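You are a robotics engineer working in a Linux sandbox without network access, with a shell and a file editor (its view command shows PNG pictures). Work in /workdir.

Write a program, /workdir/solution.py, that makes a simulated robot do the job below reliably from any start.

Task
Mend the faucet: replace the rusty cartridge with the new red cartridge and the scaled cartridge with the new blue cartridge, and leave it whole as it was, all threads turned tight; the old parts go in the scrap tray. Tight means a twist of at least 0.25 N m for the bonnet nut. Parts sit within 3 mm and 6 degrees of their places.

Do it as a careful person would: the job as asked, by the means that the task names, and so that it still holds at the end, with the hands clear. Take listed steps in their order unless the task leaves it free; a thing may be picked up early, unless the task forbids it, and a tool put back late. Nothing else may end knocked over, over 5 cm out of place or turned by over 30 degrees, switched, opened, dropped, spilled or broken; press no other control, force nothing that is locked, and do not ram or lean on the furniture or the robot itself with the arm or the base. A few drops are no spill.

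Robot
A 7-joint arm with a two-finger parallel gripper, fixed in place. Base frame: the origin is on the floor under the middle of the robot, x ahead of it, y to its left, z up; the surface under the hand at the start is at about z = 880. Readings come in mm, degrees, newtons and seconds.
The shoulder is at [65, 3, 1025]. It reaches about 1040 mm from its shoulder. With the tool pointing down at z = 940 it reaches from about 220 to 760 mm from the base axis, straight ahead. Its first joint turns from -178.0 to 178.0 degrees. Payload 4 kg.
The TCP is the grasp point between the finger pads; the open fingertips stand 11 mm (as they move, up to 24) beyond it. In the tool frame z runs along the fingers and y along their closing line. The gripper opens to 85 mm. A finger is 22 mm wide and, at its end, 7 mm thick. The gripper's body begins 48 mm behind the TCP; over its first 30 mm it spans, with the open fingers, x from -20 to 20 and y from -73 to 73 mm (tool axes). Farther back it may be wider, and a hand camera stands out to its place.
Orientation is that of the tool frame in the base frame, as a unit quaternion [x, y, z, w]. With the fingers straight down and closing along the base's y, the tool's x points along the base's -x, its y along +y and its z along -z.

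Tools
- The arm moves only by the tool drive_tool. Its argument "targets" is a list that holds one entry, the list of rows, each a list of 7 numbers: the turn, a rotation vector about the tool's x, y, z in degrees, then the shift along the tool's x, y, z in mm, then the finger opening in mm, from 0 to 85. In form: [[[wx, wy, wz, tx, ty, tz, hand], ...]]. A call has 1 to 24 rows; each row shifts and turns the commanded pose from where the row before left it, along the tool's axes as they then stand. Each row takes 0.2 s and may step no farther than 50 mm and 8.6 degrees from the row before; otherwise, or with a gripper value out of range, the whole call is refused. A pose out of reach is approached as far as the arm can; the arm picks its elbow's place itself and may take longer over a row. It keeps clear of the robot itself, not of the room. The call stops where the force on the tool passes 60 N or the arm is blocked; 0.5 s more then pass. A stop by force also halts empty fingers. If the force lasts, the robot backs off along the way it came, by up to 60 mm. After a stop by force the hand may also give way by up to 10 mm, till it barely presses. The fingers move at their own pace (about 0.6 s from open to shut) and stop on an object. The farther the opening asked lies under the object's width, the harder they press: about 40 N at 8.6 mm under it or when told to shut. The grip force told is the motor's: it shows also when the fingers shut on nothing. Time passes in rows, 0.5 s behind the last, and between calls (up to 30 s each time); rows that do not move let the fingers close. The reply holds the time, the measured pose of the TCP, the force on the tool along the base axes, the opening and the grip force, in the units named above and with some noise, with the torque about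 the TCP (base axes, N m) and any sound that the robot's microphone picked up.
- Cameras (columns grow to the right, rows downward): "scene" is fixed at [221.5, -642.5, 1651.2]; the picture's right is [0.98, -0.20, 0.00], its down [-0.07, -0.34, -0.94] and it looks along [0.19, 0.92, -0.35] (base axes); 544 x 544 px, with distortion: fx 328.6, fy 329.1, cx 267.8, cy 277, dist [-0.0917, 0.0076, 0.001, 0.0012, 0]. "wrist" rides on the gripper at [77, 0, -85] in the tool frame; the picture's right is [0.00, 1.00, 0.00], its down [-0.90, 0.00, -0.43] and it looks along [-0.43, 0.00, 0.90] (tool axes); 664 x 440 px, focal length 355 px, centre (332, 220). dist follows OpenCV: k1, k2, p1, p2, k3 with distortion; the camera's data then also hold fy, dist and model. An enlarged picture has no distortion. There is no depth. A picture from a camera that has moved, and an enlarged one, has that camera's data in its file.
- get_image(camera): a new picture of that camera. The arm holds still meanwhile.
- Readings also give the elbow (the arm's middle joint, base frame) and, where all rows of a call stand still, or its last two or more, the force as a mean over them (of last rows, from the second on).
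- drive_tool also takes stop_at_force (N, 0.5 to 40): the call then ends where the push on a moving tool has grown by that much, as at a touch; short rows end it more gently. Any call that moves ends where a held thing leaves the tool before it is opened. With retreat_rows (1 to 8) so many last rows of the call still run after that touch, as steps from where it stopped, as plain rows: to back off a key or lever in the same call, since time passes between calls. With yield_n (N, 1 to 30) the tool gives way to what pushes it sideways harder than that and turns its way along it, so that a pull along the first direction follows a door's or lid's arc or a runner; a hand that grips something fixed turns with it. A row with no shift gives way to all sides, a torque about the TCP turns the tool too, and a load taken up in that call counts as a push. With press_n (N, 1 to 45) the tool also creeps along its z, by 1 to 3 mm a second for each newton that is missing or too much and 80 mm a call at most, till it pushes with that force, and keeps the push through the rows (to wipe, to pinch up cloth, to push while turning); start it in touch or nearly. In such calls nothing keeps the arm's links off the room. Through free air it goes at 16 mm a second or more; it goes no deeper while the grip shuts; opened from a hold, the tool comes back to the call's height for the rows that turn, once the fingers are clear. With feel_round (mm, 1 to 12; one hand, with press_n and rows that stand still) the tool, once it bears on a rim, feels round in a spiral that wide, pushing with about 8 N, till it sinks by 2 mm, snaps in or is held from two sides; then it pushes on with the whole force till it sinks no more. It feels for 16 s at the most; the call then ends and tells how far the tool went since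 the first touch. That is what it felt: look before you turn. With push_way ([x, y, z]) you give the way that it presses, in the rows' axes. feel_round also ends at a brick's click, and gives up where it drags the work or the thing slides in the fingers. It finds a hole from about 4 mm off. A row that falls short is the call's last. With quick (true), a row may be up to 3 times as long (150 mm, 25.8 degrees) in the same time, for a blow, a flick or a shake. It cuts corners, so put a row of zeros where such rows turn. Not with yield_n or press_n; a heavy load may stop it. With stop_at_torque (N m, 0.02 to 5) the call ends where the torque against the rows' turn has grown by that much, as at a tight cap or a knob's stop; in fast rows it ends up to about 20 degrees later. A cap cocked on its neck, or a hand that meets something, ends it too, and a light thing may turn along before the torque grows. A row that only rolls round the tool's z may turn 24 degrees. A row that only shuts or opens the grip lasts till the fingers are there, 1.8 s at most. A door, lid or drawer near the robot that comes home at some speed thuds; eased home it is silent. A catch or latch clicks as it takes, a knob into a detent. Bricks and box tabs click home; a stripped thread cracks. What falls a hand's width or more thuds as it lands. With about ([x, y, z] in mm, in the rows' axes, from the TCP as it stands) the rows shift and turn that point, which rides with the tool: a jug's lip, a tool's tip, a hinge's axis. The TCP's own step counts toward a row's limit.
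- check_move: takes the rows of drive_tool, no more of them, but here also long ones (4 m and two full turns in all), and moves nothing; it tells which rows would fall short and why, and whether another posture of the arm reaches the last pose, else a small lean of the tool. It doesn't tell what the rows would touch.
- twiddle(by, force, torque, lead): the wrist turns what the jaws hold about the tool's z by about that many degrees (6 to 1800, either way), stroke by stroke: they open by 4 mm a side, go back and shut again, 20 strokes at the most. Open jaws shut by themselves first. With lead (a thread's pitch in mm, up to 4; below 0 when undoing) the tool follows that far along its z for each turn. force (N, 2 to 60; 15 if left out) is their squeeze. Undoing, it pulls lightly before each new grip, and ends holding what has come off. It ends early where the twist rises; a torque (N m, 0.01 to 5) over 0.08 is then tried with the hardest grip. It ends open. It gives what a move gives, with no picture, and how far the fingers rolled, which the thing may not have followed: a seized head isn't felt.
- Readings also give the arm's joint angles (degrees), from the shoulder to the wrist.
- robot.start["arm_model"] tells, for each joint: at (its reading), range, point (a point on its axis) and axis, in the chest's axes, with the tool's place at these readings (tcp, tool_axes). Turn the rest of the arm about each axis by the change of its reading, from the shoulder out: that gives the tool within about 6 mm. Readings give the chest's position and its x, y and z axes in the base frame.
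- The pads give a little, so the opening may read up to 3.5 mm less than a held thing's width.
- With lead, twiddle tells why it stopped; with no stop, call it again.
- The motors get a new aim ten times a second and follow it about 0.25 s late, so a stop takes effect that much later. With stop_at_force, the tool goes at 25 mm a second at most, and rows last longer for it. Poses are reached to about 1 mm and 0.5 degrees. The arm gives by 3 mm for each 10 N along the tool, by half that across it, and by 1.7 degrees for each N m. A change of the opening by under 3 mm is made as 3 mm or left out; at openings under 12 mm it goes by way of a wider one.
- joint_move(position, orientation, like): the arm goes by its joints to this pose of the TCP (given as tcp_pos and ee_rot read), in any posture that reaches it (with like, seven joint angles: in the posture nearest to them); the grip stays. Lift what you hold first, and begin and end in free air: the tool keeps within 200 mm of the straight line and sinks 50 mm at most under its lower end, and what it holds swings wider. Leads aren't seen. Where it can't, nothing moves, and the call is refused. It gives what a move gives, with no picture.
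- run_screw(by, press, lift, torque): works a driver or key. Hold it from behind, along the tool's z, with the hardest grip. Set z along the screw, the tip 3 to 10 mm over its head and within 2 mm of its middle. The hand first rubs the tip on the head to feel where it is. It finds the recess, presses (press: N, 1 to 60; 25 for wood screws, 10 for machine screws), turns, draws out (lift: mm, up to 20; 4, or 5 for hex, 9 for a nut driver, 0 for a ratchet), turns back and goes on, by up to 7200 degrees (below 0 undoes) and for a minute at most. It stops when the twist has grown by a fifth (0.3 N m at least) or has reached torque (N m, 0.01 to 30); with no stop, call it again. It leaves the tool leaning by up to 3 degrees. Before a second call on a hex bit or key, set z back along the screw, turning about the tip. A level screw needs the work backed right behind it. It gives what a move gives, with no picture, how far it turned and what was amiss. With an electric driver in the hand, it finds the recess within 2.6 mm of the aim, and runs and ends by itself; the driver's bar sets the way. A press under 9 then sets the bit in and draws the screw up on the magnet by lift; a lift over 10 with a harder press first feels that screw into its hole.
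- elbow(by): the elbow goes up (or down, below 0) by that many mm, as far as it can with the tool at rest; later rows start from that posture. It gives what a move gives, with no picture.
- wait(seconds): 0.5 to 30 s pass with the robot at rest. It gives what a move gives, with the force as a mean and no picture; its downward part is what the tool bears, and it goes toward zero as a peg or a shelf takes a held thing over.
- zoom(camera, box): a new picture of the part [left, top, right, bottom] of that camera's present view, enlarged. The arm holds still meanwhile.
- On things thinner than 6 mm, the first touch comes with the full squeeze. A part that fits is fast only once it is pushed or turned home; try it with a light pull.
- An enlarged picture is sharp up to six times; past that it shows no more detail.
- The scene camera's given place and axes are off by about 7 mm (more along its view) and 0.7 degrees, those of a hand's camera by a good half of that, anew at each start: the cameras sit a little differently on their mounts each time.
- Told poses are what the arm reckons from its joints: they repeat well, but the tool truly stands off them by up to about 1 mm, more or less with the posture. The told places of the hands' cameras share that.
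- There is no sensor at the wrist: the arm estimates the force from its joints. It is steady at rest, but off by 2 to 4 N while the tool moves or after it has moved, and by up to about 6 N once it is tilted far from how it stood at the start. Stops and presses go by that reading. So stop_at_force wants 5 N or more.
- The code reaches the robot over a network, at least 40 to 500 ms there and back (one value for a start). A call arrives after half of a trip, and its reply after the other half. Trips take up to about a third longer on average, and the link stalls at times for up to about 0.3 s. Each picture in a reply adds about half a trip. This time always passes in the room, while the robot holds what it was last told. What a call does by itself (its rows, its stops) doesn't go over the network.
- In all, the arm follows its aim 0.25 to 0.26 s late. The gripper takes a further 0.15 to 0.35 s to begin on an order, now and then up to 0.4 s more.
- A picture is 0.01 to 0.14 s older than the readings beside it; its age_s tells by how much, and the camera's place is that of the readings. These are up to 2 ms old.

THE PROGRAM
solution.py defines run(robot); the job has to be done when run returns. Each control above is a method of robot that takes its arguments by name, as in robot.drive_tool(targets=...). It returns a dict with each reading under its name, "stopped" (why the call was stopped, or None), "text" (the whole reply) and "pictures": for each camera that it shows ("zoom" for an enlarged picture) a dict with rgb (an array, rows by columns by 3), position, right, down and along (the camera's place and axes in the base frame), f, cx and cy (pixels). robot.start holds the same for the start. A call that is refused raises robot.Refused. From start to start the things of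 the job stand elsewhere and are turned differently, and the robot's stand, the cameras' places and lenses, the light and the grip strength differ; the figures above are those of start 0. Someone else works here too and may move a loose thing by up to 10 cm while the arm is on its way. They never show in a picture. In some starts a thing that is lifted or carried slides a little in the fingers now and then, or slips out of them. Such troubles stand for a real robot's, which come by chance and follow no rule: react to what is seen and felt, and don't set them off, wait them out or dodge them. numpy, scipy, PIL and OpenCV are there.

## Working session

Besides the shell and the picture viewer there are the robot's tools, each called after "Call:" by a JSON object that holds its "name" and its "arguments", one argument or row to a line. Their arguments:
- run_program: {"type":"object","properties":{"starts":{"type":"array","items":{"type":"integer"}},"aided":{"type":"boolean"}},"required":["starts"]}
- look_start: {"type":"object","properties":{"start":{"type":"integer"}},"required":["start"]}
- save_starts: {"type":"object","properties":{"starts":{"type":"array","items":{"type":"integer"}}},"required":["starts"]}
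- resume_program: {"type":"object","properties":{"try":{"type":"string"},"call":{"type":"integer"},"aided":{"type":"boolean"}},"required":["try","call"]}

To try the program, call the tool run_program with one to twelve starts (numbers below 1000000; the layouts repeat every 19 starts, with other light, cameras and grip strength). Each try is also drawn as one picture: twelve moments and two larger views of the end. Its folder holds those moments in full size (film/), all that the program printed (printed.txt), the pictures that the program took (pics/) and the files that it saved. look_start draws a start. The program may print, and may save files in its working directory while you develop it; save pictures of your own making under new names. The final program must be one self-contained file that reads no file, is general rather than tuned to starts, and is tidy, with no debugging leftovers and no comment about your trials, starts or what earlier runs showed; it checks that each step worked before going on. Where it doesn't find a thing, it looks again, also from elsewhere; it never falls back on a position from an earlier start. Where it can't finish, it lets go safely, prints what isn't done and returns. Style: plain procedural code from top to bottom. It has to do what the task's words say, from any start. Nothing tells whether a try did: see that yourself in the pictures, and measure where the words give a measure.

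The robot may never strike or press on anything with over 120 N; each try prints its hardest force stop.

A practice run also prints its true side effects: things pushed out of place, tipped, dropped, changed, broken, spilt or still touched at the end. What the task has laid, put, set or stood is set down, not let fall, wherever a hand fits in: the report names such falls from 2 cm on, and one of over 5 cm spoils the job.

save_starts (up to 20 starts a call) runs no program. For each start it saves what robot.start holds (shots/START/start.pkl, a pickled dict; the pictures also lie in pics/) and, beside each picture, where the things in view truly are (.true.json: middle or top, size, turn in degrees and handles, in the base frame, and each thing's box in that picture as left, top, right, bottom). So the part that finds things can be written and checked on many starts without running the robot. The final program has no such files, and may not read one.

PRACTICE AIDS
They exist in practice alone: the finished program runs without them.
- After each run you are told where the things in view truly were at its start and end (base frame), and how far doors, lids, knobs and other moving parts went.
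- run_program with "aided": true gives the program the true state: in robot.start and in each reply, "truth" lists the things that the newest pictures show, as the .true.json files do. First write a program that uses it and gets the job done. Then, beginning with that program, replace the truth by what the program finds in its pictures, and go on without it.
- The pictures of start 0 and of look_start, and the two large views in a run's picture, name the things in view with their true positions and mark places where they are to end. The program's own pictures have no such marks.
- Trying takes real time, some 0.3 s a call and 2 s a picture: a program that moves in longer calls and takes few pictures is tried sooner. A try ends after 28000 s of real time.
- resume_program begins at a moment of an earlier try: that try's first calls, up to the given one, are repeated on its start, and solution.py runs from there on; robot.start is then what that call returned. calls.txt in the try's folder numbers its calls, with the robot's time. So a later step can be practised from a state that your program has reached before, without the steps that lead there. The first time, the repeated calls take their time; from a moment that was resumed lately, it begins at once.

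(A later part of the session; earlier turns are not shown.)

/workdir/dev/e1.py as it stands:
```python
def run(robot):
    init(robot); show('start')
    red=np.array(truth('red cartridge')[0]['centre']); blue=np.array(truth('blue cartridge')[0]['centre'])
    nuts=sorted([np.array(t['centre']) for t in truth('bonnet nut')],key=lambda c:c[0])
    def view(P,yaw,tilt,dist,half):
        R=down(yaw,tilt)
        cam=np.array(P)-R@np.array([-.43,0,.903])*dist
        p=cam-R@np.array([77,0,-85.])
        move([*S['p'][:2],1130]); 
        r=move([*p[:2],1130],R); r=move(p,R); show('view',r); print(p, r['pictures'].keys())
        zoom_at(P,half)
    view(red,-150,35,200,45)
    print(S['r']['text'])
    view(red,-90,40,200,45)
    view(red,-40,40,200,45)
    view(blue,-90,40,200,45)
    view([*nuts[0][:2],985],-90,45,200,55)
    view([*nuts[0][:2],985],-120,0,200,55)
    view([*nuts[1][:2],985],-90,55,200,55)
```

View /workdir/v/z.png

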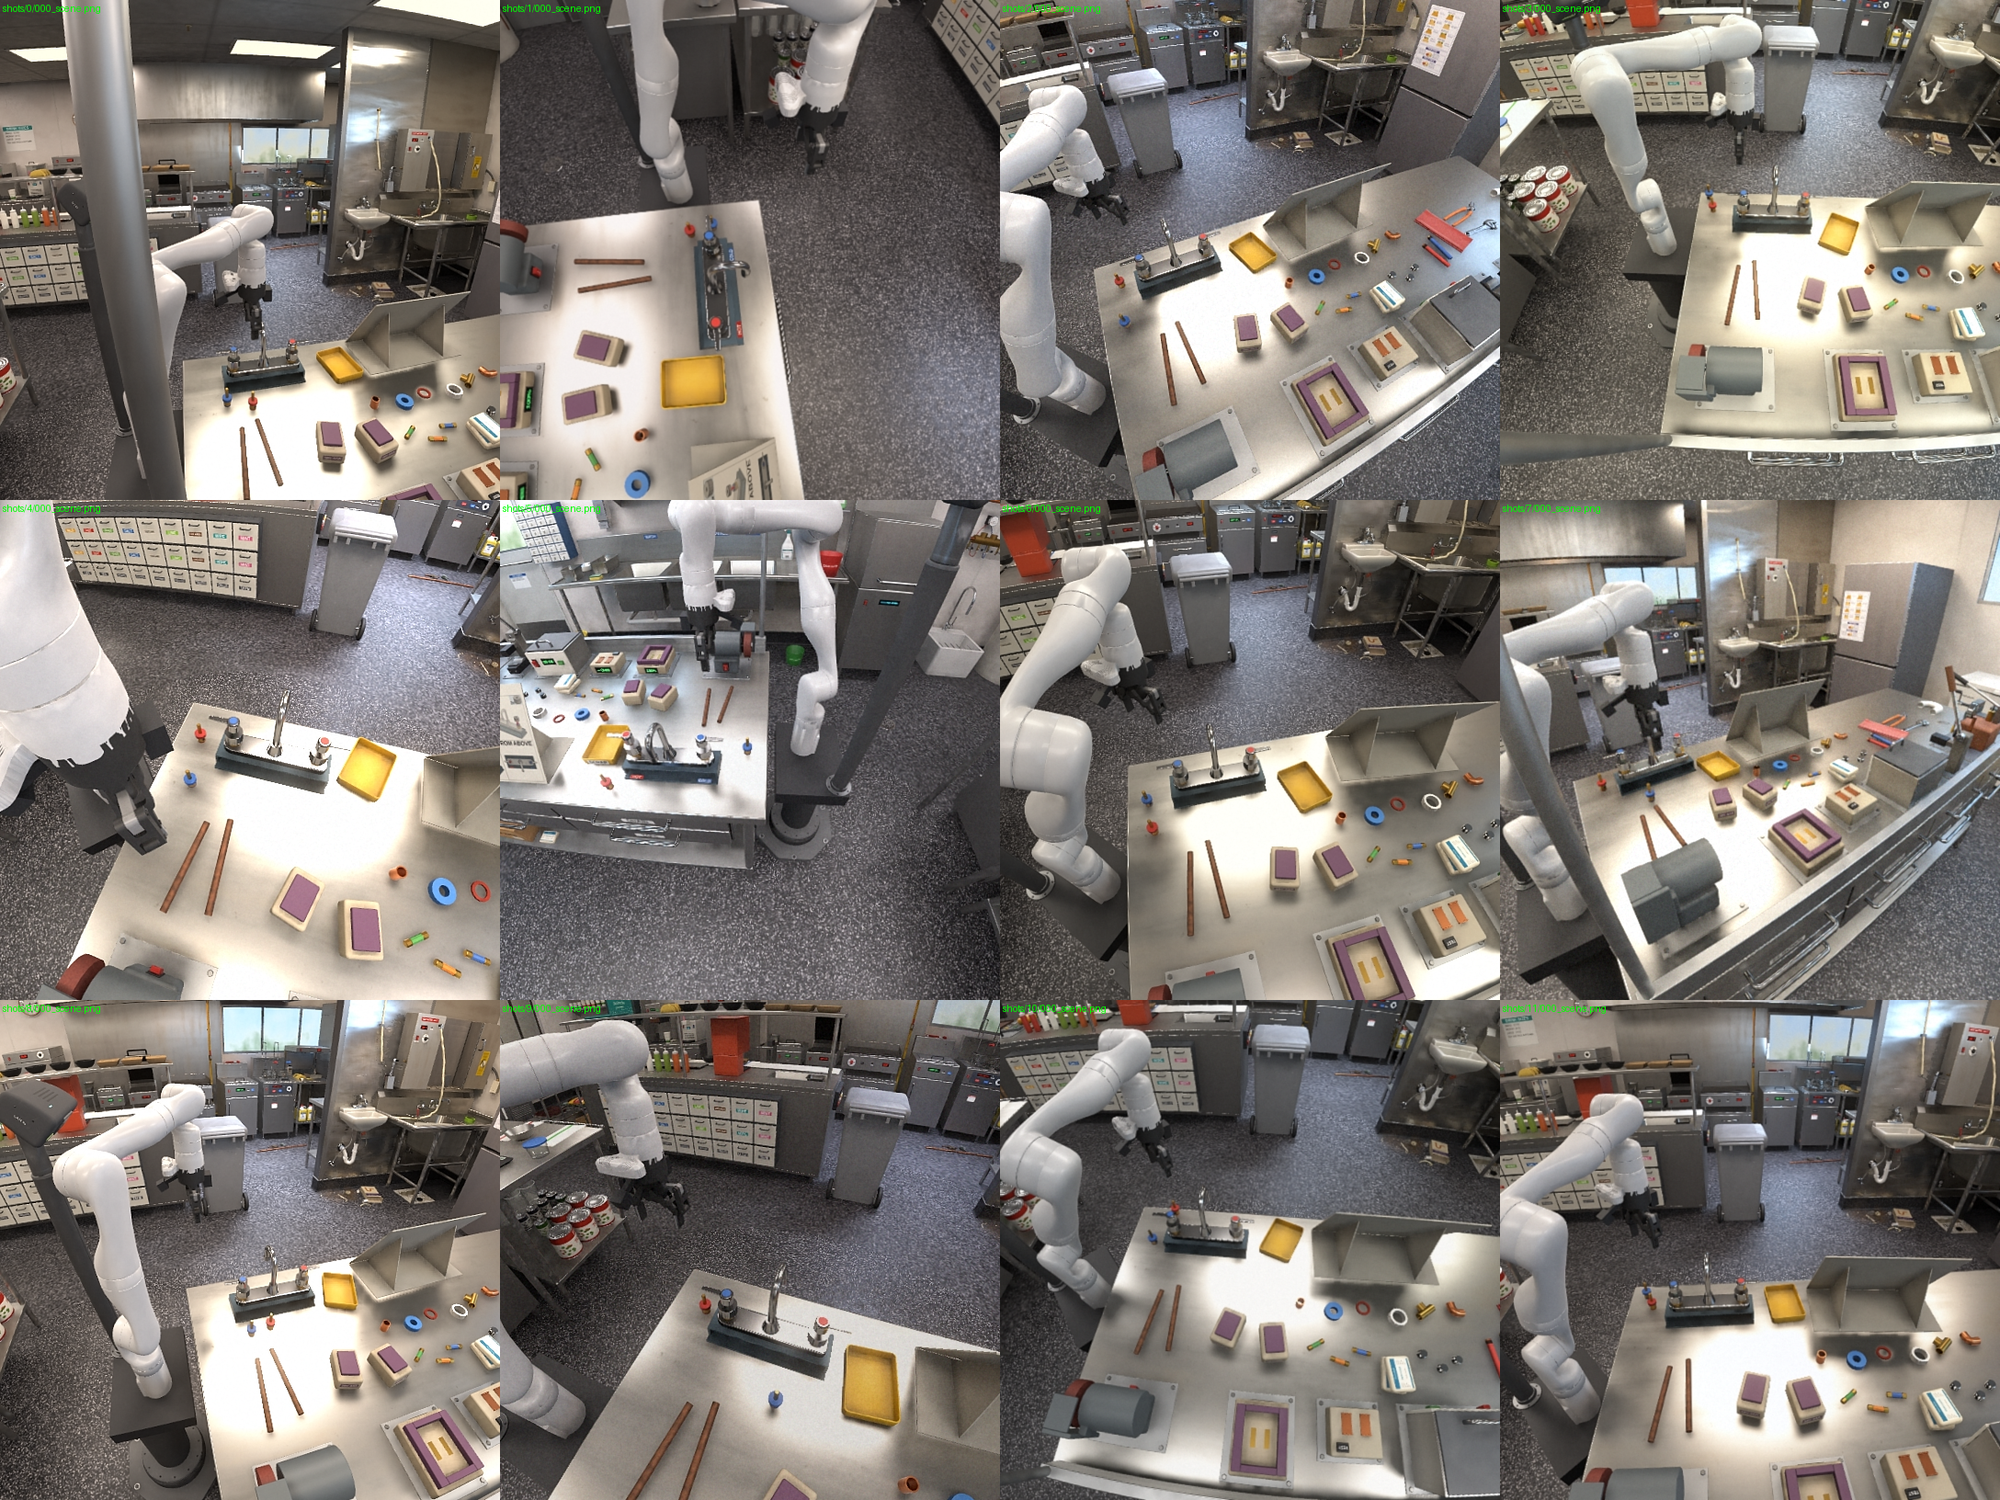

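View /workdir/v/y.png

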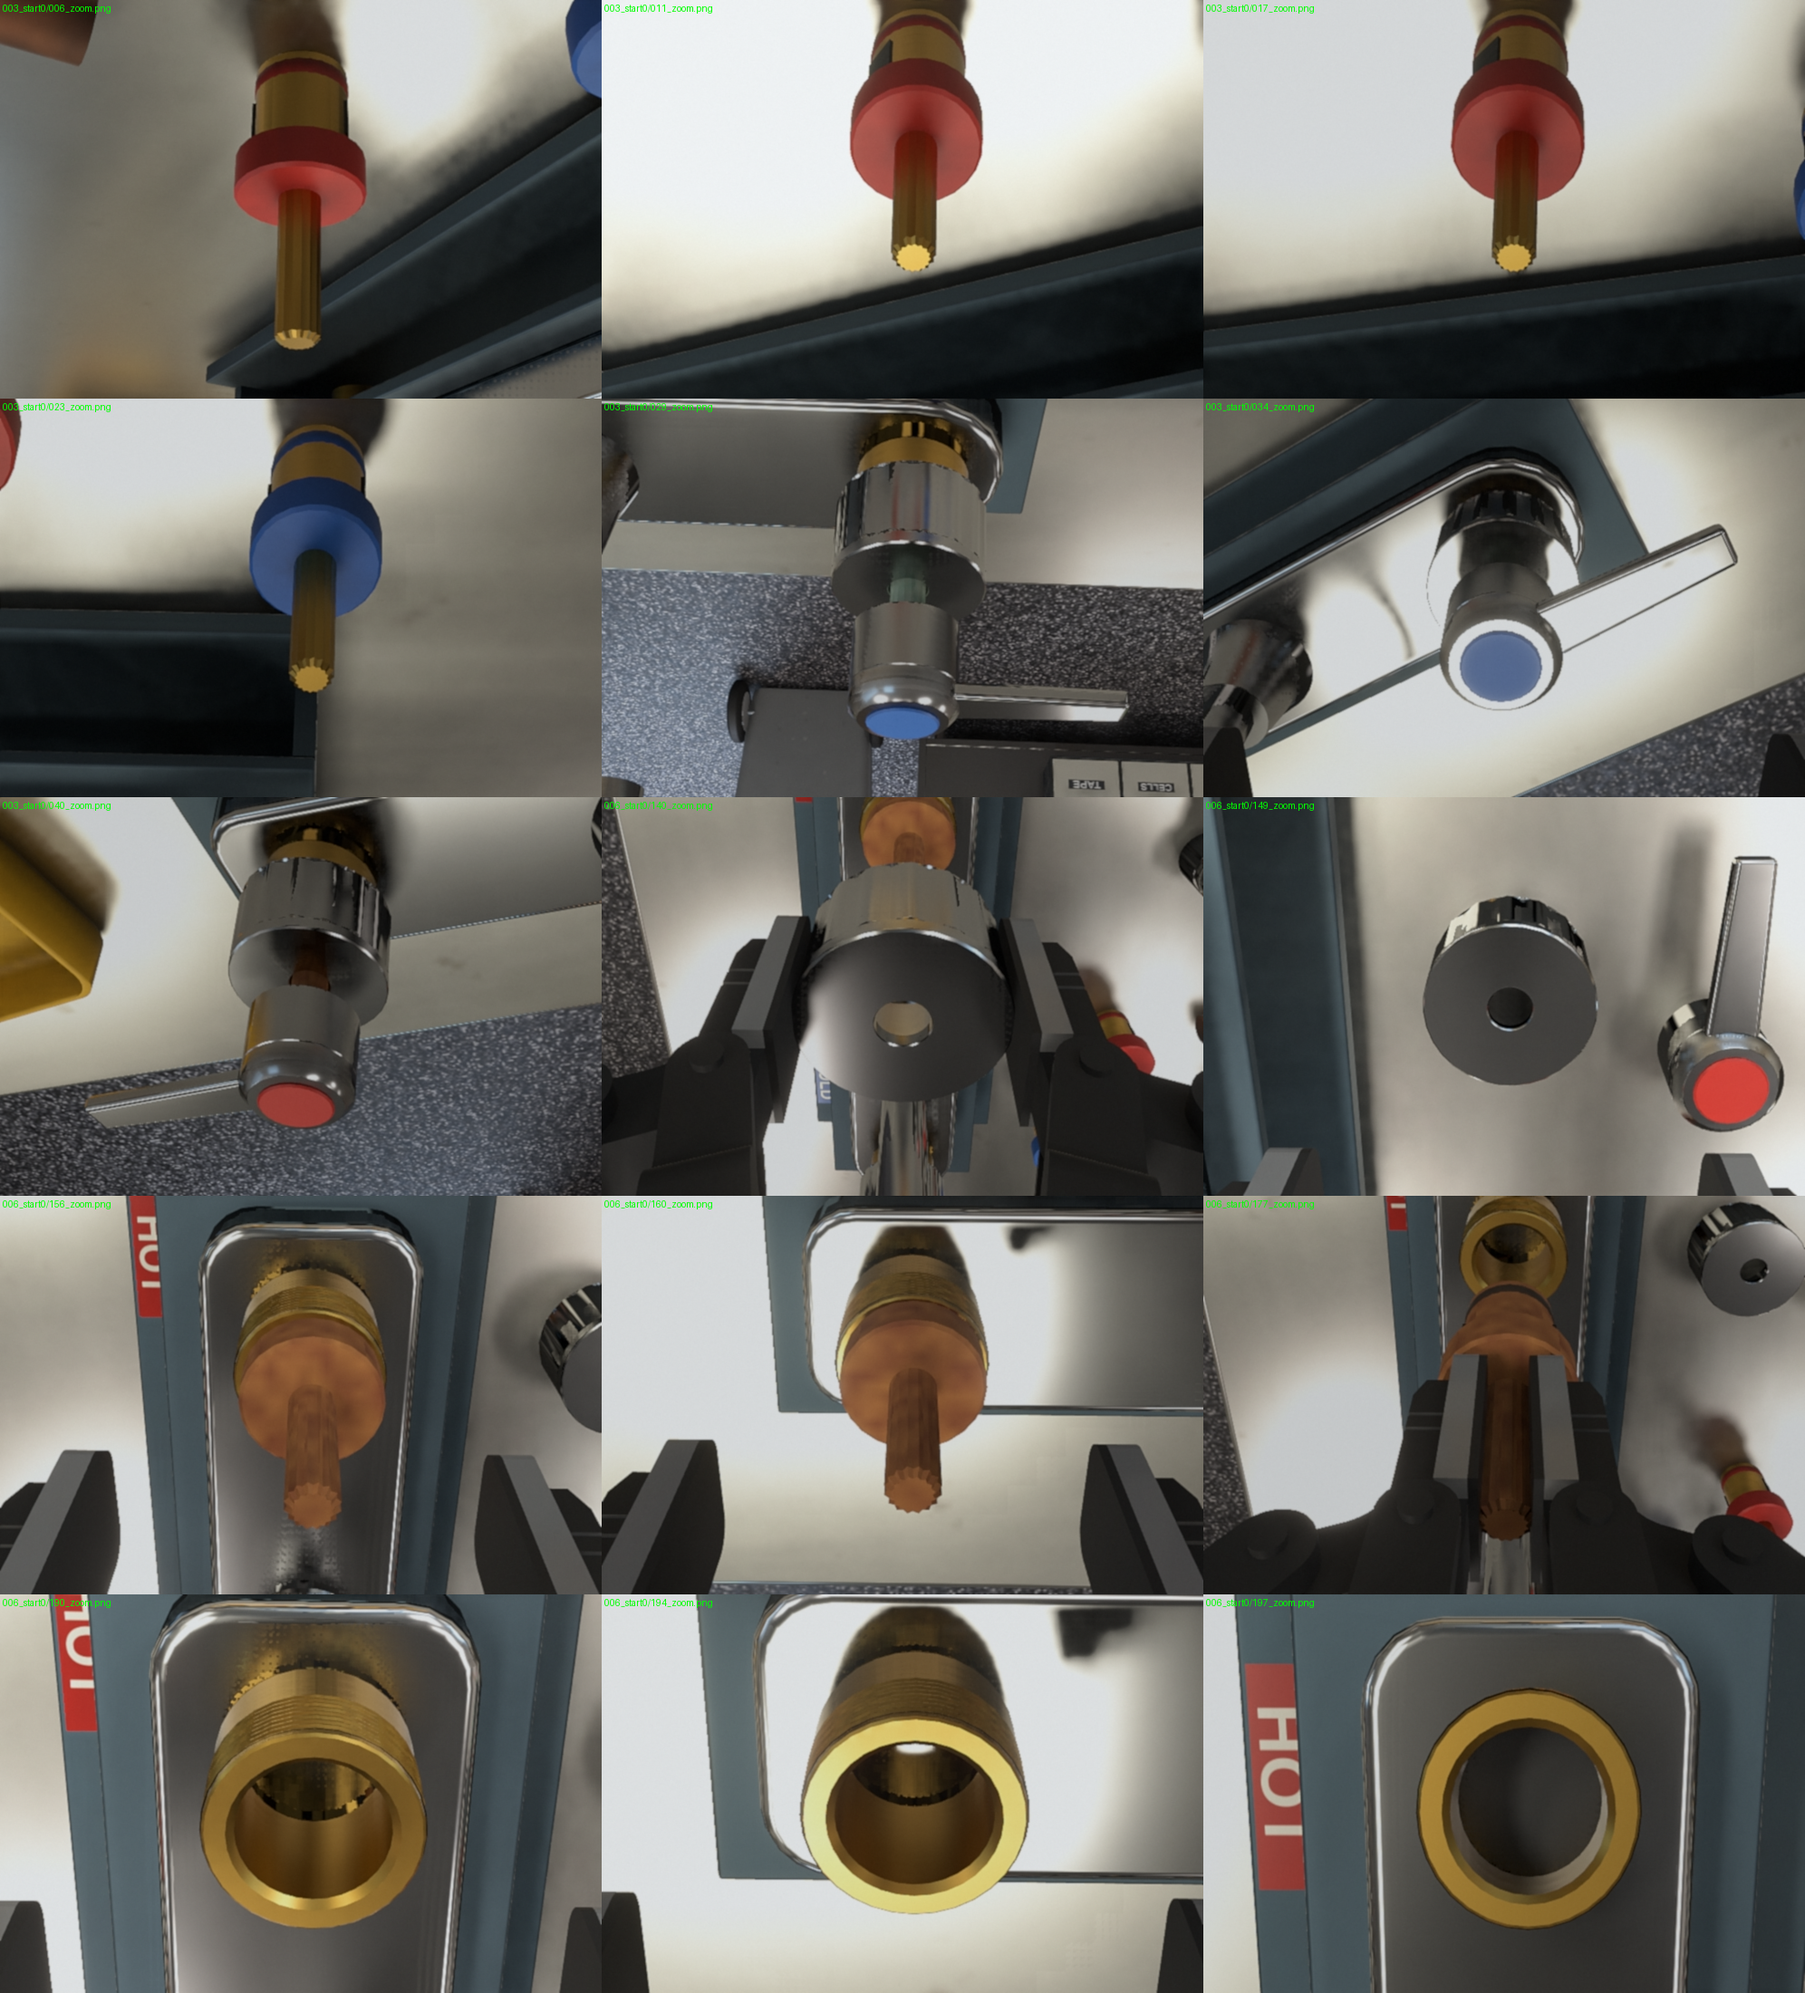

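Call:
{"name": "save_starts", "arguments": {
  "starts": [19,20,21,22,23,24,25,26,27,28,29,30,31,32,33,34,35,36,37,38]
}}

```text
shots/19: start.pkl, pics/000_scene.true.json, pics/000_wrist.true.json
shots/20: start.pkl, pics/000_scene.true.json, pics/000_wrist.true.json
shots/21: start.pkl, pics/000_scene.true.json, pics/000_wrist.true.json
shots/22: start.pkl, pics/000_scene.true.json, pics/000_wrist.true.json
shots/23: start.pkl, pics/000_scene.true.json, pics/000_wrist.true.json
shots/24: start.pkl, pics/000_scene.true.json, pics/000_wrist.true.json
shots/25: start.pkl, pics/000_scene.true.json, pics/000_wrist.true.json
shots/26: start.pkl, pics/000_scene.true.json, pics/000_wrist.true.json
shots/27: start.pkl, pics/000_scene.true.json, pics/000_wrist.true.json
shots/28: start.pkl, pics/000_scene.true.json, pics/000_wrist.true.json
shots/29: start.pkl, pics/000_scene.true.json, pics/000_wrist.true.json
shots/30: start.pkl, pics/000_scene.true.json, pics/000_wrist.true.json
shots/31: start.pkl, pics/000_scene.true.json, pics/000_wrist.true.json
shots/32: start.pkl, pics/000_scene.true.json, pics/000_wrist.true.json
shots/33: start.pkl, pics/000_scene.true.json, pics/000_wrist.true.json
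shots/34: start.pkl, pics/000_scene.true.json, pics/000_wrist.true.json
shots/35: start.pkl, pics/000_scene.true.json, pics/000_wrist.true.json
shots/36: start.pkl, pics/000_scene.true.json, pics/000_wrist.true.json
shots/37: start.pkl, pics/000_scene.true.json, pics/000_wrist.true.json
shots/38: start.pkl, pics/000_scene.true.json, pics/000_wrist.true.json
```

Call:
{"name": "save_starts", "arguments": {
  "starts": [39,40,41,42,43,44,45,46,47,48,49,50,51,52,53,54,55,56,57,58]
}}

```text
shots/39: start.pkl, pics/000_scene.true.json, pics/000_wrist.true.json
shots/40: start.pkl, pics/000_scene.true.json, pics/000_wrist.true.json
shots/41: start.pkl, pics/000_scene.true.json, pics/000_wrist.true.json
shots/42: start.pkl, pics/000_scene.true.json, pics/000_wrist.true.json
shots/43: start.pkl, pics/000_scene.true.json, pics/000_wrist.true.json
shots/44: start.pkl, pics/000_scene.true.json, pics/000_wrist.true.json
shots/45: start.pkl, pics/000_scene.true.json, pics/000_wrist.true.json
shots/46: start.pkl, pics/000_scene.true.json, pics/000_wrist.true.json
shots/47: start.pkl, pics/000_scene.true.json, pics/000_wrist.true.json
shots/48: start.pkl, pics/000_scene.true.json, pics/000_wrist.true.json
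shots/49: start.pkl, pics/000_scene.true.json, pics/000_wrist.true.json
shots/50: start.pkl, pics/000_scene.true.json, pics/000_wrist.true.json
shots/51: start.pkl, pics/000_scene.true.json, pics/000_wrist.true.json
shots/52: start.pkl, pics/000_scene.true.json, pics/000_wrist.true.json
shots/53: start.pkl, pics/000_scene.true.json, pics/000_wrist.true.json
shots/54: start.pkl, pics/000_scene.true.json, pics/000_wrist.true.json
shots/55: start.pkl, pics/000_scene.true.json, pics/000_wrist.true.json
shots/56: start.pkl, pics/000_scene.true.json, pics/000_wrist.true.json
shots/57: start.pkl, pics/000_scene.true.json, pics/000_wrist.true.json
shots/58: start.pkl, pics/000_scene.true.json, pics/000_wrist.true.json
```

```bash
cd /workdir; cat shots/0/pics/000_scene.json; echo; cat shots/0/pics/000_wrist.json; echo; cat runs/003_start0/pics/006_zoom.json; python3 -c "
import pickle
d=pickle.load(open('shots/0/start.pkl','rb'))
print({k:(v if k!='rgb' else v.shape) for k,v in d['pictures']['scene'].items()})
print({k:(v if k!='rgb' else v.shape) for k,v in d['pictures']['wrist'].items()})
print(d['arm_model'])
"
```

```text
{"position": [221.5, -642.5, 1651.2], "right": [0.9801, -0.1983, 0.0], "down": [-0.069, -0.3408, -0.9376], "along": [0.1859, 0.919, -0.3477], "f": 328.6, "cx": 267.8, "cy": 277.0, "fy": 329.1, "dist": [-0.0917, 0.0076, 0.001, 0.0012, 0], "model": "radial", "age_s": 0.022}
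{"position": [290.7, 77.2, 1254.2], "right": [0.0008, 1.0, -0.001], "down": [0.9031, -0.0003, 0.4296], "along": [0.4296, -0.0012, -0.9031], "f": 355.3, "cx": 332.0, "cy": 220.0, "age_s": 0.042}
{"position": [216.2, -35.9, 1014.7], "right": [-0.504, 0.8637, 0.0007], "down": [0.4282, 0.2489, 0.8687], "along": [0.7502, 0.4381, -0.4953], "f": 983.3, "cx": 336.2, "cy": 221.4, "age_s": 0.039}{'position': array([ 221.5, -642.5, 1651.2]), 'right': array([ 0.9801, -0.1983,  0.    ]), 'down': array([-0.069 , -0.3408, -0.9376]), 'along': array([ 0.1859,  0.919 , -0.3477]), 'f': 328.6, 'cx': 267.8, 'cy': 277.0, 'fy': 329.1, 'dist': array([-0.0917,  0.0076,  0.001 ,  0.0012,  0.    ]), 'model': 'radial', 'age_s': 0.022, 'rgb': (544, 544, 3)}
{'position': array([ 290.7,   77.2, 1254.2]), 'right': array([ 8.e-04,  1.e+00, -1.e-03]), 'down': array([ 9.031e-01, -3.000e-04,  4.296e-01]), 'along': array([ 0.4296, -0.0012, -0.9031]), 'f': 355.3, 'cx': 332.0, 'cy': 220.0, 'age_s': 0.042, 'rgb': (440, 664, 3)}
{'at': [118.83, -23.05, 73.13, 84.81, 22.42, 101.41, 137.45], 'range': [[-175.0, 175.0], [-126.0, 126.0], [-175.0, 175.0], [2.0, 145.0], [-175.0, 175.0], [-117.0, 117.0], [-175.0, 175.0]], 'point': [[60.0, 0.0, -128.4], [64.7, 2.6, 0.0], [110.0, -66.5, 193.6], [145.4, -134.6, 389.6], [291.9, 7.3, 432.9], [368.5, 77.5, 453.7], [368.1, 77.6, 286.2]], 'axis': [[0.0, 0.0, 1.0], [-0.876, -0.4823, 0.0], [-0.1888, 0.3429, -0.9202], [-0.6789, 0.6315, 0.3746], [-0.7237, -0.6615, -0.1964], [-0.6748, 0.738, 0.0007], [0.0016, 0.0005, 1.0]], 'slides': [False, False, False, False, False, False, False], 'tcp': [367.9, 77.5, 144.2], 'tool_axes': [[-1.0, 0.0019, 0.0016], [0.0019, 1.0, -0.0005], [-0.0016, -0.0005, -1.0]]}
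```

```bash
cd /workdir; cat > dev/data.py <<'E'
import pickle, json, numpy as np, glob, os
from PIL import Image
def start(s):
    d=pickle.load(open(f'/workdir/shots/{s}/start.pkl','rb'))
    T={}
    for c in ('scene','wrist'):
        for t in json.load(open(f'/workdir/shots/{s}/pics/000_{c}.true.json'))['things']:
            T.setdefault(t['name'],[])
            if not any(t.get('centre')==u.get('centre') for u in T[t['name']]): T[t['name']].append(t)
    return d,T
def valves(T):
    out={}
    for k in ('hot','cold'):
        h=np.array(T[k+' lever handle'][0]['centre'])
        out[k]=min((np.array(n['centre']) for n in T['bonnet nut']),key=lambda n:np.linalg.norm(n-h))
    return out
def pic(path):
    d=json.load(open(path.replace('.png','.json')))
    d={k:(np.array(v) if isinstance(v,list) else v) for k,v in d.items()}
    d['rgb']=np.array(Image.open(path).convert('RGB'))
    return d
E
cat > /tmp/a.py <<'E'
import sys; sys.path.insert(0,'dev')
from data import *
import cv2
tiles=[]
for s in range(59):
    d,T=start(s); p=d['pictures']['scene']; V=valves(T)
    if s>=19:
        print(s,s%19,V['hot'],V['cold'],T.get('red cartridge',[{}])[0].get('centre'),T.get('blue cartridge',[{}])[0].get('centre'),T.get('faucet scrap',[{}])[0].get('top'),d['tcp_pos'],p['position'],d['pictures']['wrist']['f'])
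    c=(V['hot']+V['cold'])/2-p['position']; z=c@p['along']
    u=p['cx']+p['f']*(c@p['right'])/z; v=p['cy']+p['f']*(c@p['down'])/z
    im=cv2.getRectSubPix(p['rgb'],(160,120),(float(u),float(v)))
    im=cv2.resize(im,None,fx=1.5,fy=1.5); cv2.putText(im,str(s),(2,14),0,0.5,(0,255,0))
    tiles.append(im)
tiles+= [tiles[0]*0]*5
Image.fromarray(np.vstack([np.hstack(tiles[i*8:i*8+8]) for i in range(8)])).save('v/z.png')
E
python3 /tmp/a.py
```

```text
19 0 [532. 175. 970.] [328. 175. 970.] [368.0, 52.0, 915.0] [291.0, 80.0, 915.0] [717.0, 168.0, 884.0] [473.0, 215.6, 1136.9] [ 220.  -644.  1648.4] 355.3
20 1 [ 175. -532.  970.] [ 175. -328.  970.] [114.0, -248.0, 915.0] [177.0, -234.0, 915.0] [101.0, -642.0, 884.0] [-63.9, -370.7, 1177.3] [ 217.  -500.2 1646.4] 355.3
21 2 [ 570. -181.  970.] [427. -38. 970.] [385.0, 50.0, 915.0] [270.0, -52.0, 915.0] [665.0, -317.0, 884.0] [380.0, -269.9, 1176.5] [  53.5 -644.1 1489.5] 355.3
22 3 [582.  25. 970.] [378.  25. 970.] [261.0, 75.0, 915.0] [241.0, 140.0, 915.0] [718.0, -30.0, 884.0] [297.7, 230.4, 1223.9] [ 400.2 -492.7 1490.3] 355.3
23 4 [ 535. -287.  970.] [ 391. -144.  970.] [334.0, -57.0, 915.0] [256.0, -167.0, 915.0] [662.0, -354.0, 884.0] [195.1, -321.6, 1173.9] [ 400.1 -644.5 1488. ] 355.3
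24 5 [582. 225. 970.] [378. 225. 970.] [657.0, 308.0, 915.0] [263.0, 155.0, 915.0] [725.0, 156.0, 884.0] [443.6, -118.3, 1137.0] [ 401.7  494.7 1488. ] 355.3
25 6 [ 535. -217.  970.] [391. -73. 970.] [241.0, -84.0, 915.0] [299.0, -7.0, 915.0] [590.0, -373.0, 884.0] [244.2, -286.5, 1137.1] [ 398.7 -497.7 1486.2] 355.3
26 7 [532. 275. 970.] [328. 275. 970.] [244.0, 300.0, 915.0] [371.0, 146.0, 915.0] [647.0, 190.0, 884.0] [453.7, -75.4, 1136.7] [ 400.6  643.6 1489.1] 355.3
27 8 [582. 125. 970.] [378. 125. 970.] [443.0, 28.0, 915.0] [378.0, 19.0, 915.0] [726.0, 108.0, 884.0] [326.2, 187.5, 1188.9] [ 223.7 -494.7 1648.9] 355.3
28 9 [ 375. -532.  970.] [ 375. -328.  970.] [400.0, -252.0, 915.0] [242.0, -482.0, 915.0] [342.0, -663.0, 884.0] [422.8, -335.4, 1136.5] [  53.7 -497.1 1647.4] 355.3
29 10 [ 535. -217.  970.] [391. -73. 970.] [450.0, 42.0, 915.0] [319.0, -24.0, 915.0] [663.0, -306.0, 884.0] [376.1, -8.6, 1184.5] [  55.9 -497.5 1649. ] 355.3
30 11 [ 570. -181.  970.] [427. -38. 970.] [389.0, 55.0, 915.0] [406.0, 111.0, 915.0] [687.0, -270.0, 884.0] [244.0, -286.1, 1196.8] [ 399.7 -495.5 1487.2] 355.3
31 12 [532. 275. 970.] [328. 275. 970.] [209.0, 356.0, 915.0] [291.0, 161.0, 915.0] [646.0, 278.0, 884.0] [333.3, 174.0, 1219.8] [ 402.1 -645.  1647.9] 355.3
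32 13 [ 570. -252.  970.] [ 427. -108.  970.] [409.0, 41.0, 915.0] [254.0, -111.0, 915.0] [685.0, -375.0, 884.0] [340.6, 159.9, 1174.2] [ 224.5 -644.2 1490.3] 355.3
33 14 [532. 175. 970.] [328. 175. 970.] [263.0, 40.0, 915.0] [184.0, 298.0, 915.0] [654.0, 165.0, 884.0] [197.0, 320.7, 1173.4] [ 221.  -642.4 1491.4] 355.3
34 15 [582. 175. 970.] [378. 175. 970.] [299.0, 259.0, 915.0] [234.0, 266.0, 915.0] [701.0, 166.0, 884.0] [364.6, -93.9, 1205.4] [ 400.   643.8 1488.7] 355.3
35 16 [532. 275. 970.] [328. 275. 970.] [198.0, 361.0, 915.0] [245.0, 144.0, 915.0] [657.0, 271.0, 884.0] [222.8, 303.6, 1172.3] [ 403.1 -493.  1491.1] 355.3
36 17 [394. 429. 970.] [250. 285. 970.] [313.0, 189.0, 915.0] [200.0, 207.0, 915.0] [526.0, 502.0, 884.0] [131.4, 352.9, 1137.4] [ 399.9 -643.  1649.7] 355.3
37 18 [582. 325. 970.] [378. 325. 970.] [497.0, 446.0, 915.0] [506.0, 204.0, 915.0] [733.0, 319.0, 884.0] [281.3, 249.8, 1213.3] [ 399.2  498.1 1646.1] 355.3
38 0 [532. 175. 970.] [328. 175. 970.] [368.0, 52.0, 915.0] [291.0, 80.0, 915.0] [717.0, 168.0, 884.0] [350.2, 245.7, 1163.0] [ 400.9 -645.3 1647.5] 355.3
39 1 [ 175. -532.  970.] [ 175. -328.  970.] [114.0, -248.0, 915.0] [177.0, -234.0, 915.0] [101.0, -642.0, 884.0] [123.5, -355.1, 1166.9] [ 217.7 -646.8 1486.8] 355.3
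40 2 [ 570. -181.  970.] [427. -38. 970.] [385.0, 50.0, 915.0] [270.0, -53.0, 915.0] [665.0, -318.0, 884.0] [235.5, -293.3, 1159.1] [ 399.4 -644.1 1488.3] 355.3
41 3 [582.  25. 970.] [378.  25. 970.] [261.0, 75.0, 915.0] [241.0, 140.0, 915.0] [718.0, -30.0, 884.0] [300.8, -226.4, 1222.1] [  54.4 -645.1 1489.1] 355.3
42 4 [ 535. -287.  970.] [ 391. -144.  970.] [334.0, -57.0, 915.0] [256.0, -167.0, 915.0] [662.0, -354.0, 884.0] [288.7, -241.0, 1137.1] [  53.5 -643.9 1489.8] 355.3
43 5 [582. 225. 970.] [378. 225. 970.] [657.0, 308.0, 915.0] [263.0, 155.0, 915.0] [725.0, 156.0, 884.0] [397.6, 178.2, 1136.8] [ 401.5  643.8 1488.9] 355.3
44 6 [ 535. -217.  970.] [391. -73. 970.] [241.0, -84.0, 915.0] [299.0, -7.0, 915.0] [590.0, -373.0, 884.0] [153.7, -342.9, 1137.3] [ 399.1 -644.8 1487.8] 355.3
45 7 [532. 275. 970.] [328. 275. 970.] [244.0, 300.0, 915.0] [371.0, 146.0, 915.0] [647.0, 190.0, 884.0] [365.2, 92.8, 1136.3] [ 223.8  645.4 1488.4] 355.3
46 8 [582. 125. 970.] [378. 125. 970.] [443.0, 28.0, 915.0] [378.0, 19.0, 915.0] [726.0, 108.0, 884.0] [308.2, 215.6, 1198.2] [  52.6 -644.5 1648.5] 355.3
47 9 [ 375. -532.  970.] [ 375. -328.  970.] [400.0, -252.0, 915.0] [242.0, -482.0, 915.0] [342.0, -663.0, 884.0] [417.3, -193.0, 1136.7] [  54.2 -499.7 1487. ] 355.3
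48 10 [ 535. -217.  970.] [391. -73. 970.] [450.0, 42.0, 915.0] [319.0, -25.0, 915.0] [663.0, -306.0, 884.0] [251.0, -280.4, 1136.7] [ 402.2 -645.8 1487.4] 355.3
49 11 [ 570. -181.  970.] [427. -38. 970.] [389.0, 55.0, 915.0] [406.0, 111.0, 915.0] [687.0, -270.0, 884.0] [341.1, -158.4, 1227.1] [  54.7 -645.8 1488.7] 355.3
50 12 [532. 275. 970.] [328. 275. 970.] [209.0, 356.0, 915.0] [291.0, 161.0, 915.0] [646.0, 278.0, 884.0] [238.0, 291.2, 1204.9] [ 399.  -642.5 1650.9] 355.3
51 13 [ 570. -252.  970.] [ 427. -108.  970.] [409.0, 41.0, 915.0] [254.0, -111.0, 915.0] [685.0, -375.0, 884.0] [366.2, -317.1, 1136.7] [  54.7 -644.4 1490.4] 355.3
52 14 [532. 175. 970.] [328. 175. 970.] [263.0, 40.0, 915.0] [184.0, 298.0, 915.0] [654.0, 165.0, 884.0] [375.6, 22.3, 1159.6] [ 399.6 -492.6 1490.4] 355.3
53 15 [582. 175. 970.] [378. 175. 970.] [299.0, 259.0, 915.0] [234.0, 266.0, 915.0] [701.0, 166.0, 884.0] [359.4, -111.2, 1169.1] [ 401.   644.7 1487.9] 355.3
54 16 [532. 275. 970.] [328. 275. 970.] [198.0, 361.0, 915.0] [245.0, 144.0, 915.0] [657.0, 271.0, 884.0] [376.8, 264.1, 1136.9] [ 220.4 -492.8 1650.1] 355.3
55 17 [394. 429. 970.] [250. 285. 970.] [313.0, 189.0, 915.0] [200.0, 207.0, 915.0] [526.0, 502.0, 884.0] [93.9, 364.2, 1136.5] [ 220.2  647.8 1486.1] 355.3
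56 18 [582. 325. 970.] [378. 325. 970.] [497.0, 446.0, 915.0] [506.0, 204.0, 915.0] [733.0, 319.0, 884.0] [431.6, 158.6, 1166.4] [ 401.7  495.6 1487.3] 355.3
57 0 [532. 175. 970.] [328. 175. 970.] [368.0, 52.0, 915.0] [291.0, 80.0, 915.0] [717.0, 168.0, 884.0] [268.7, 263.1, 1180.0] [ 398.7 -642.2 1492. ] 355.3
58 1 [ 175. -532.  970.] [ 175. -328.  970.] [114.0, -248.0, 915.0] [177.0, -234.0, 915.0] [101.0, -642.0, 884.0] [8.4, -376.2, 1175.6] [ 217.8 -648.8 1646.2] 355.3
```

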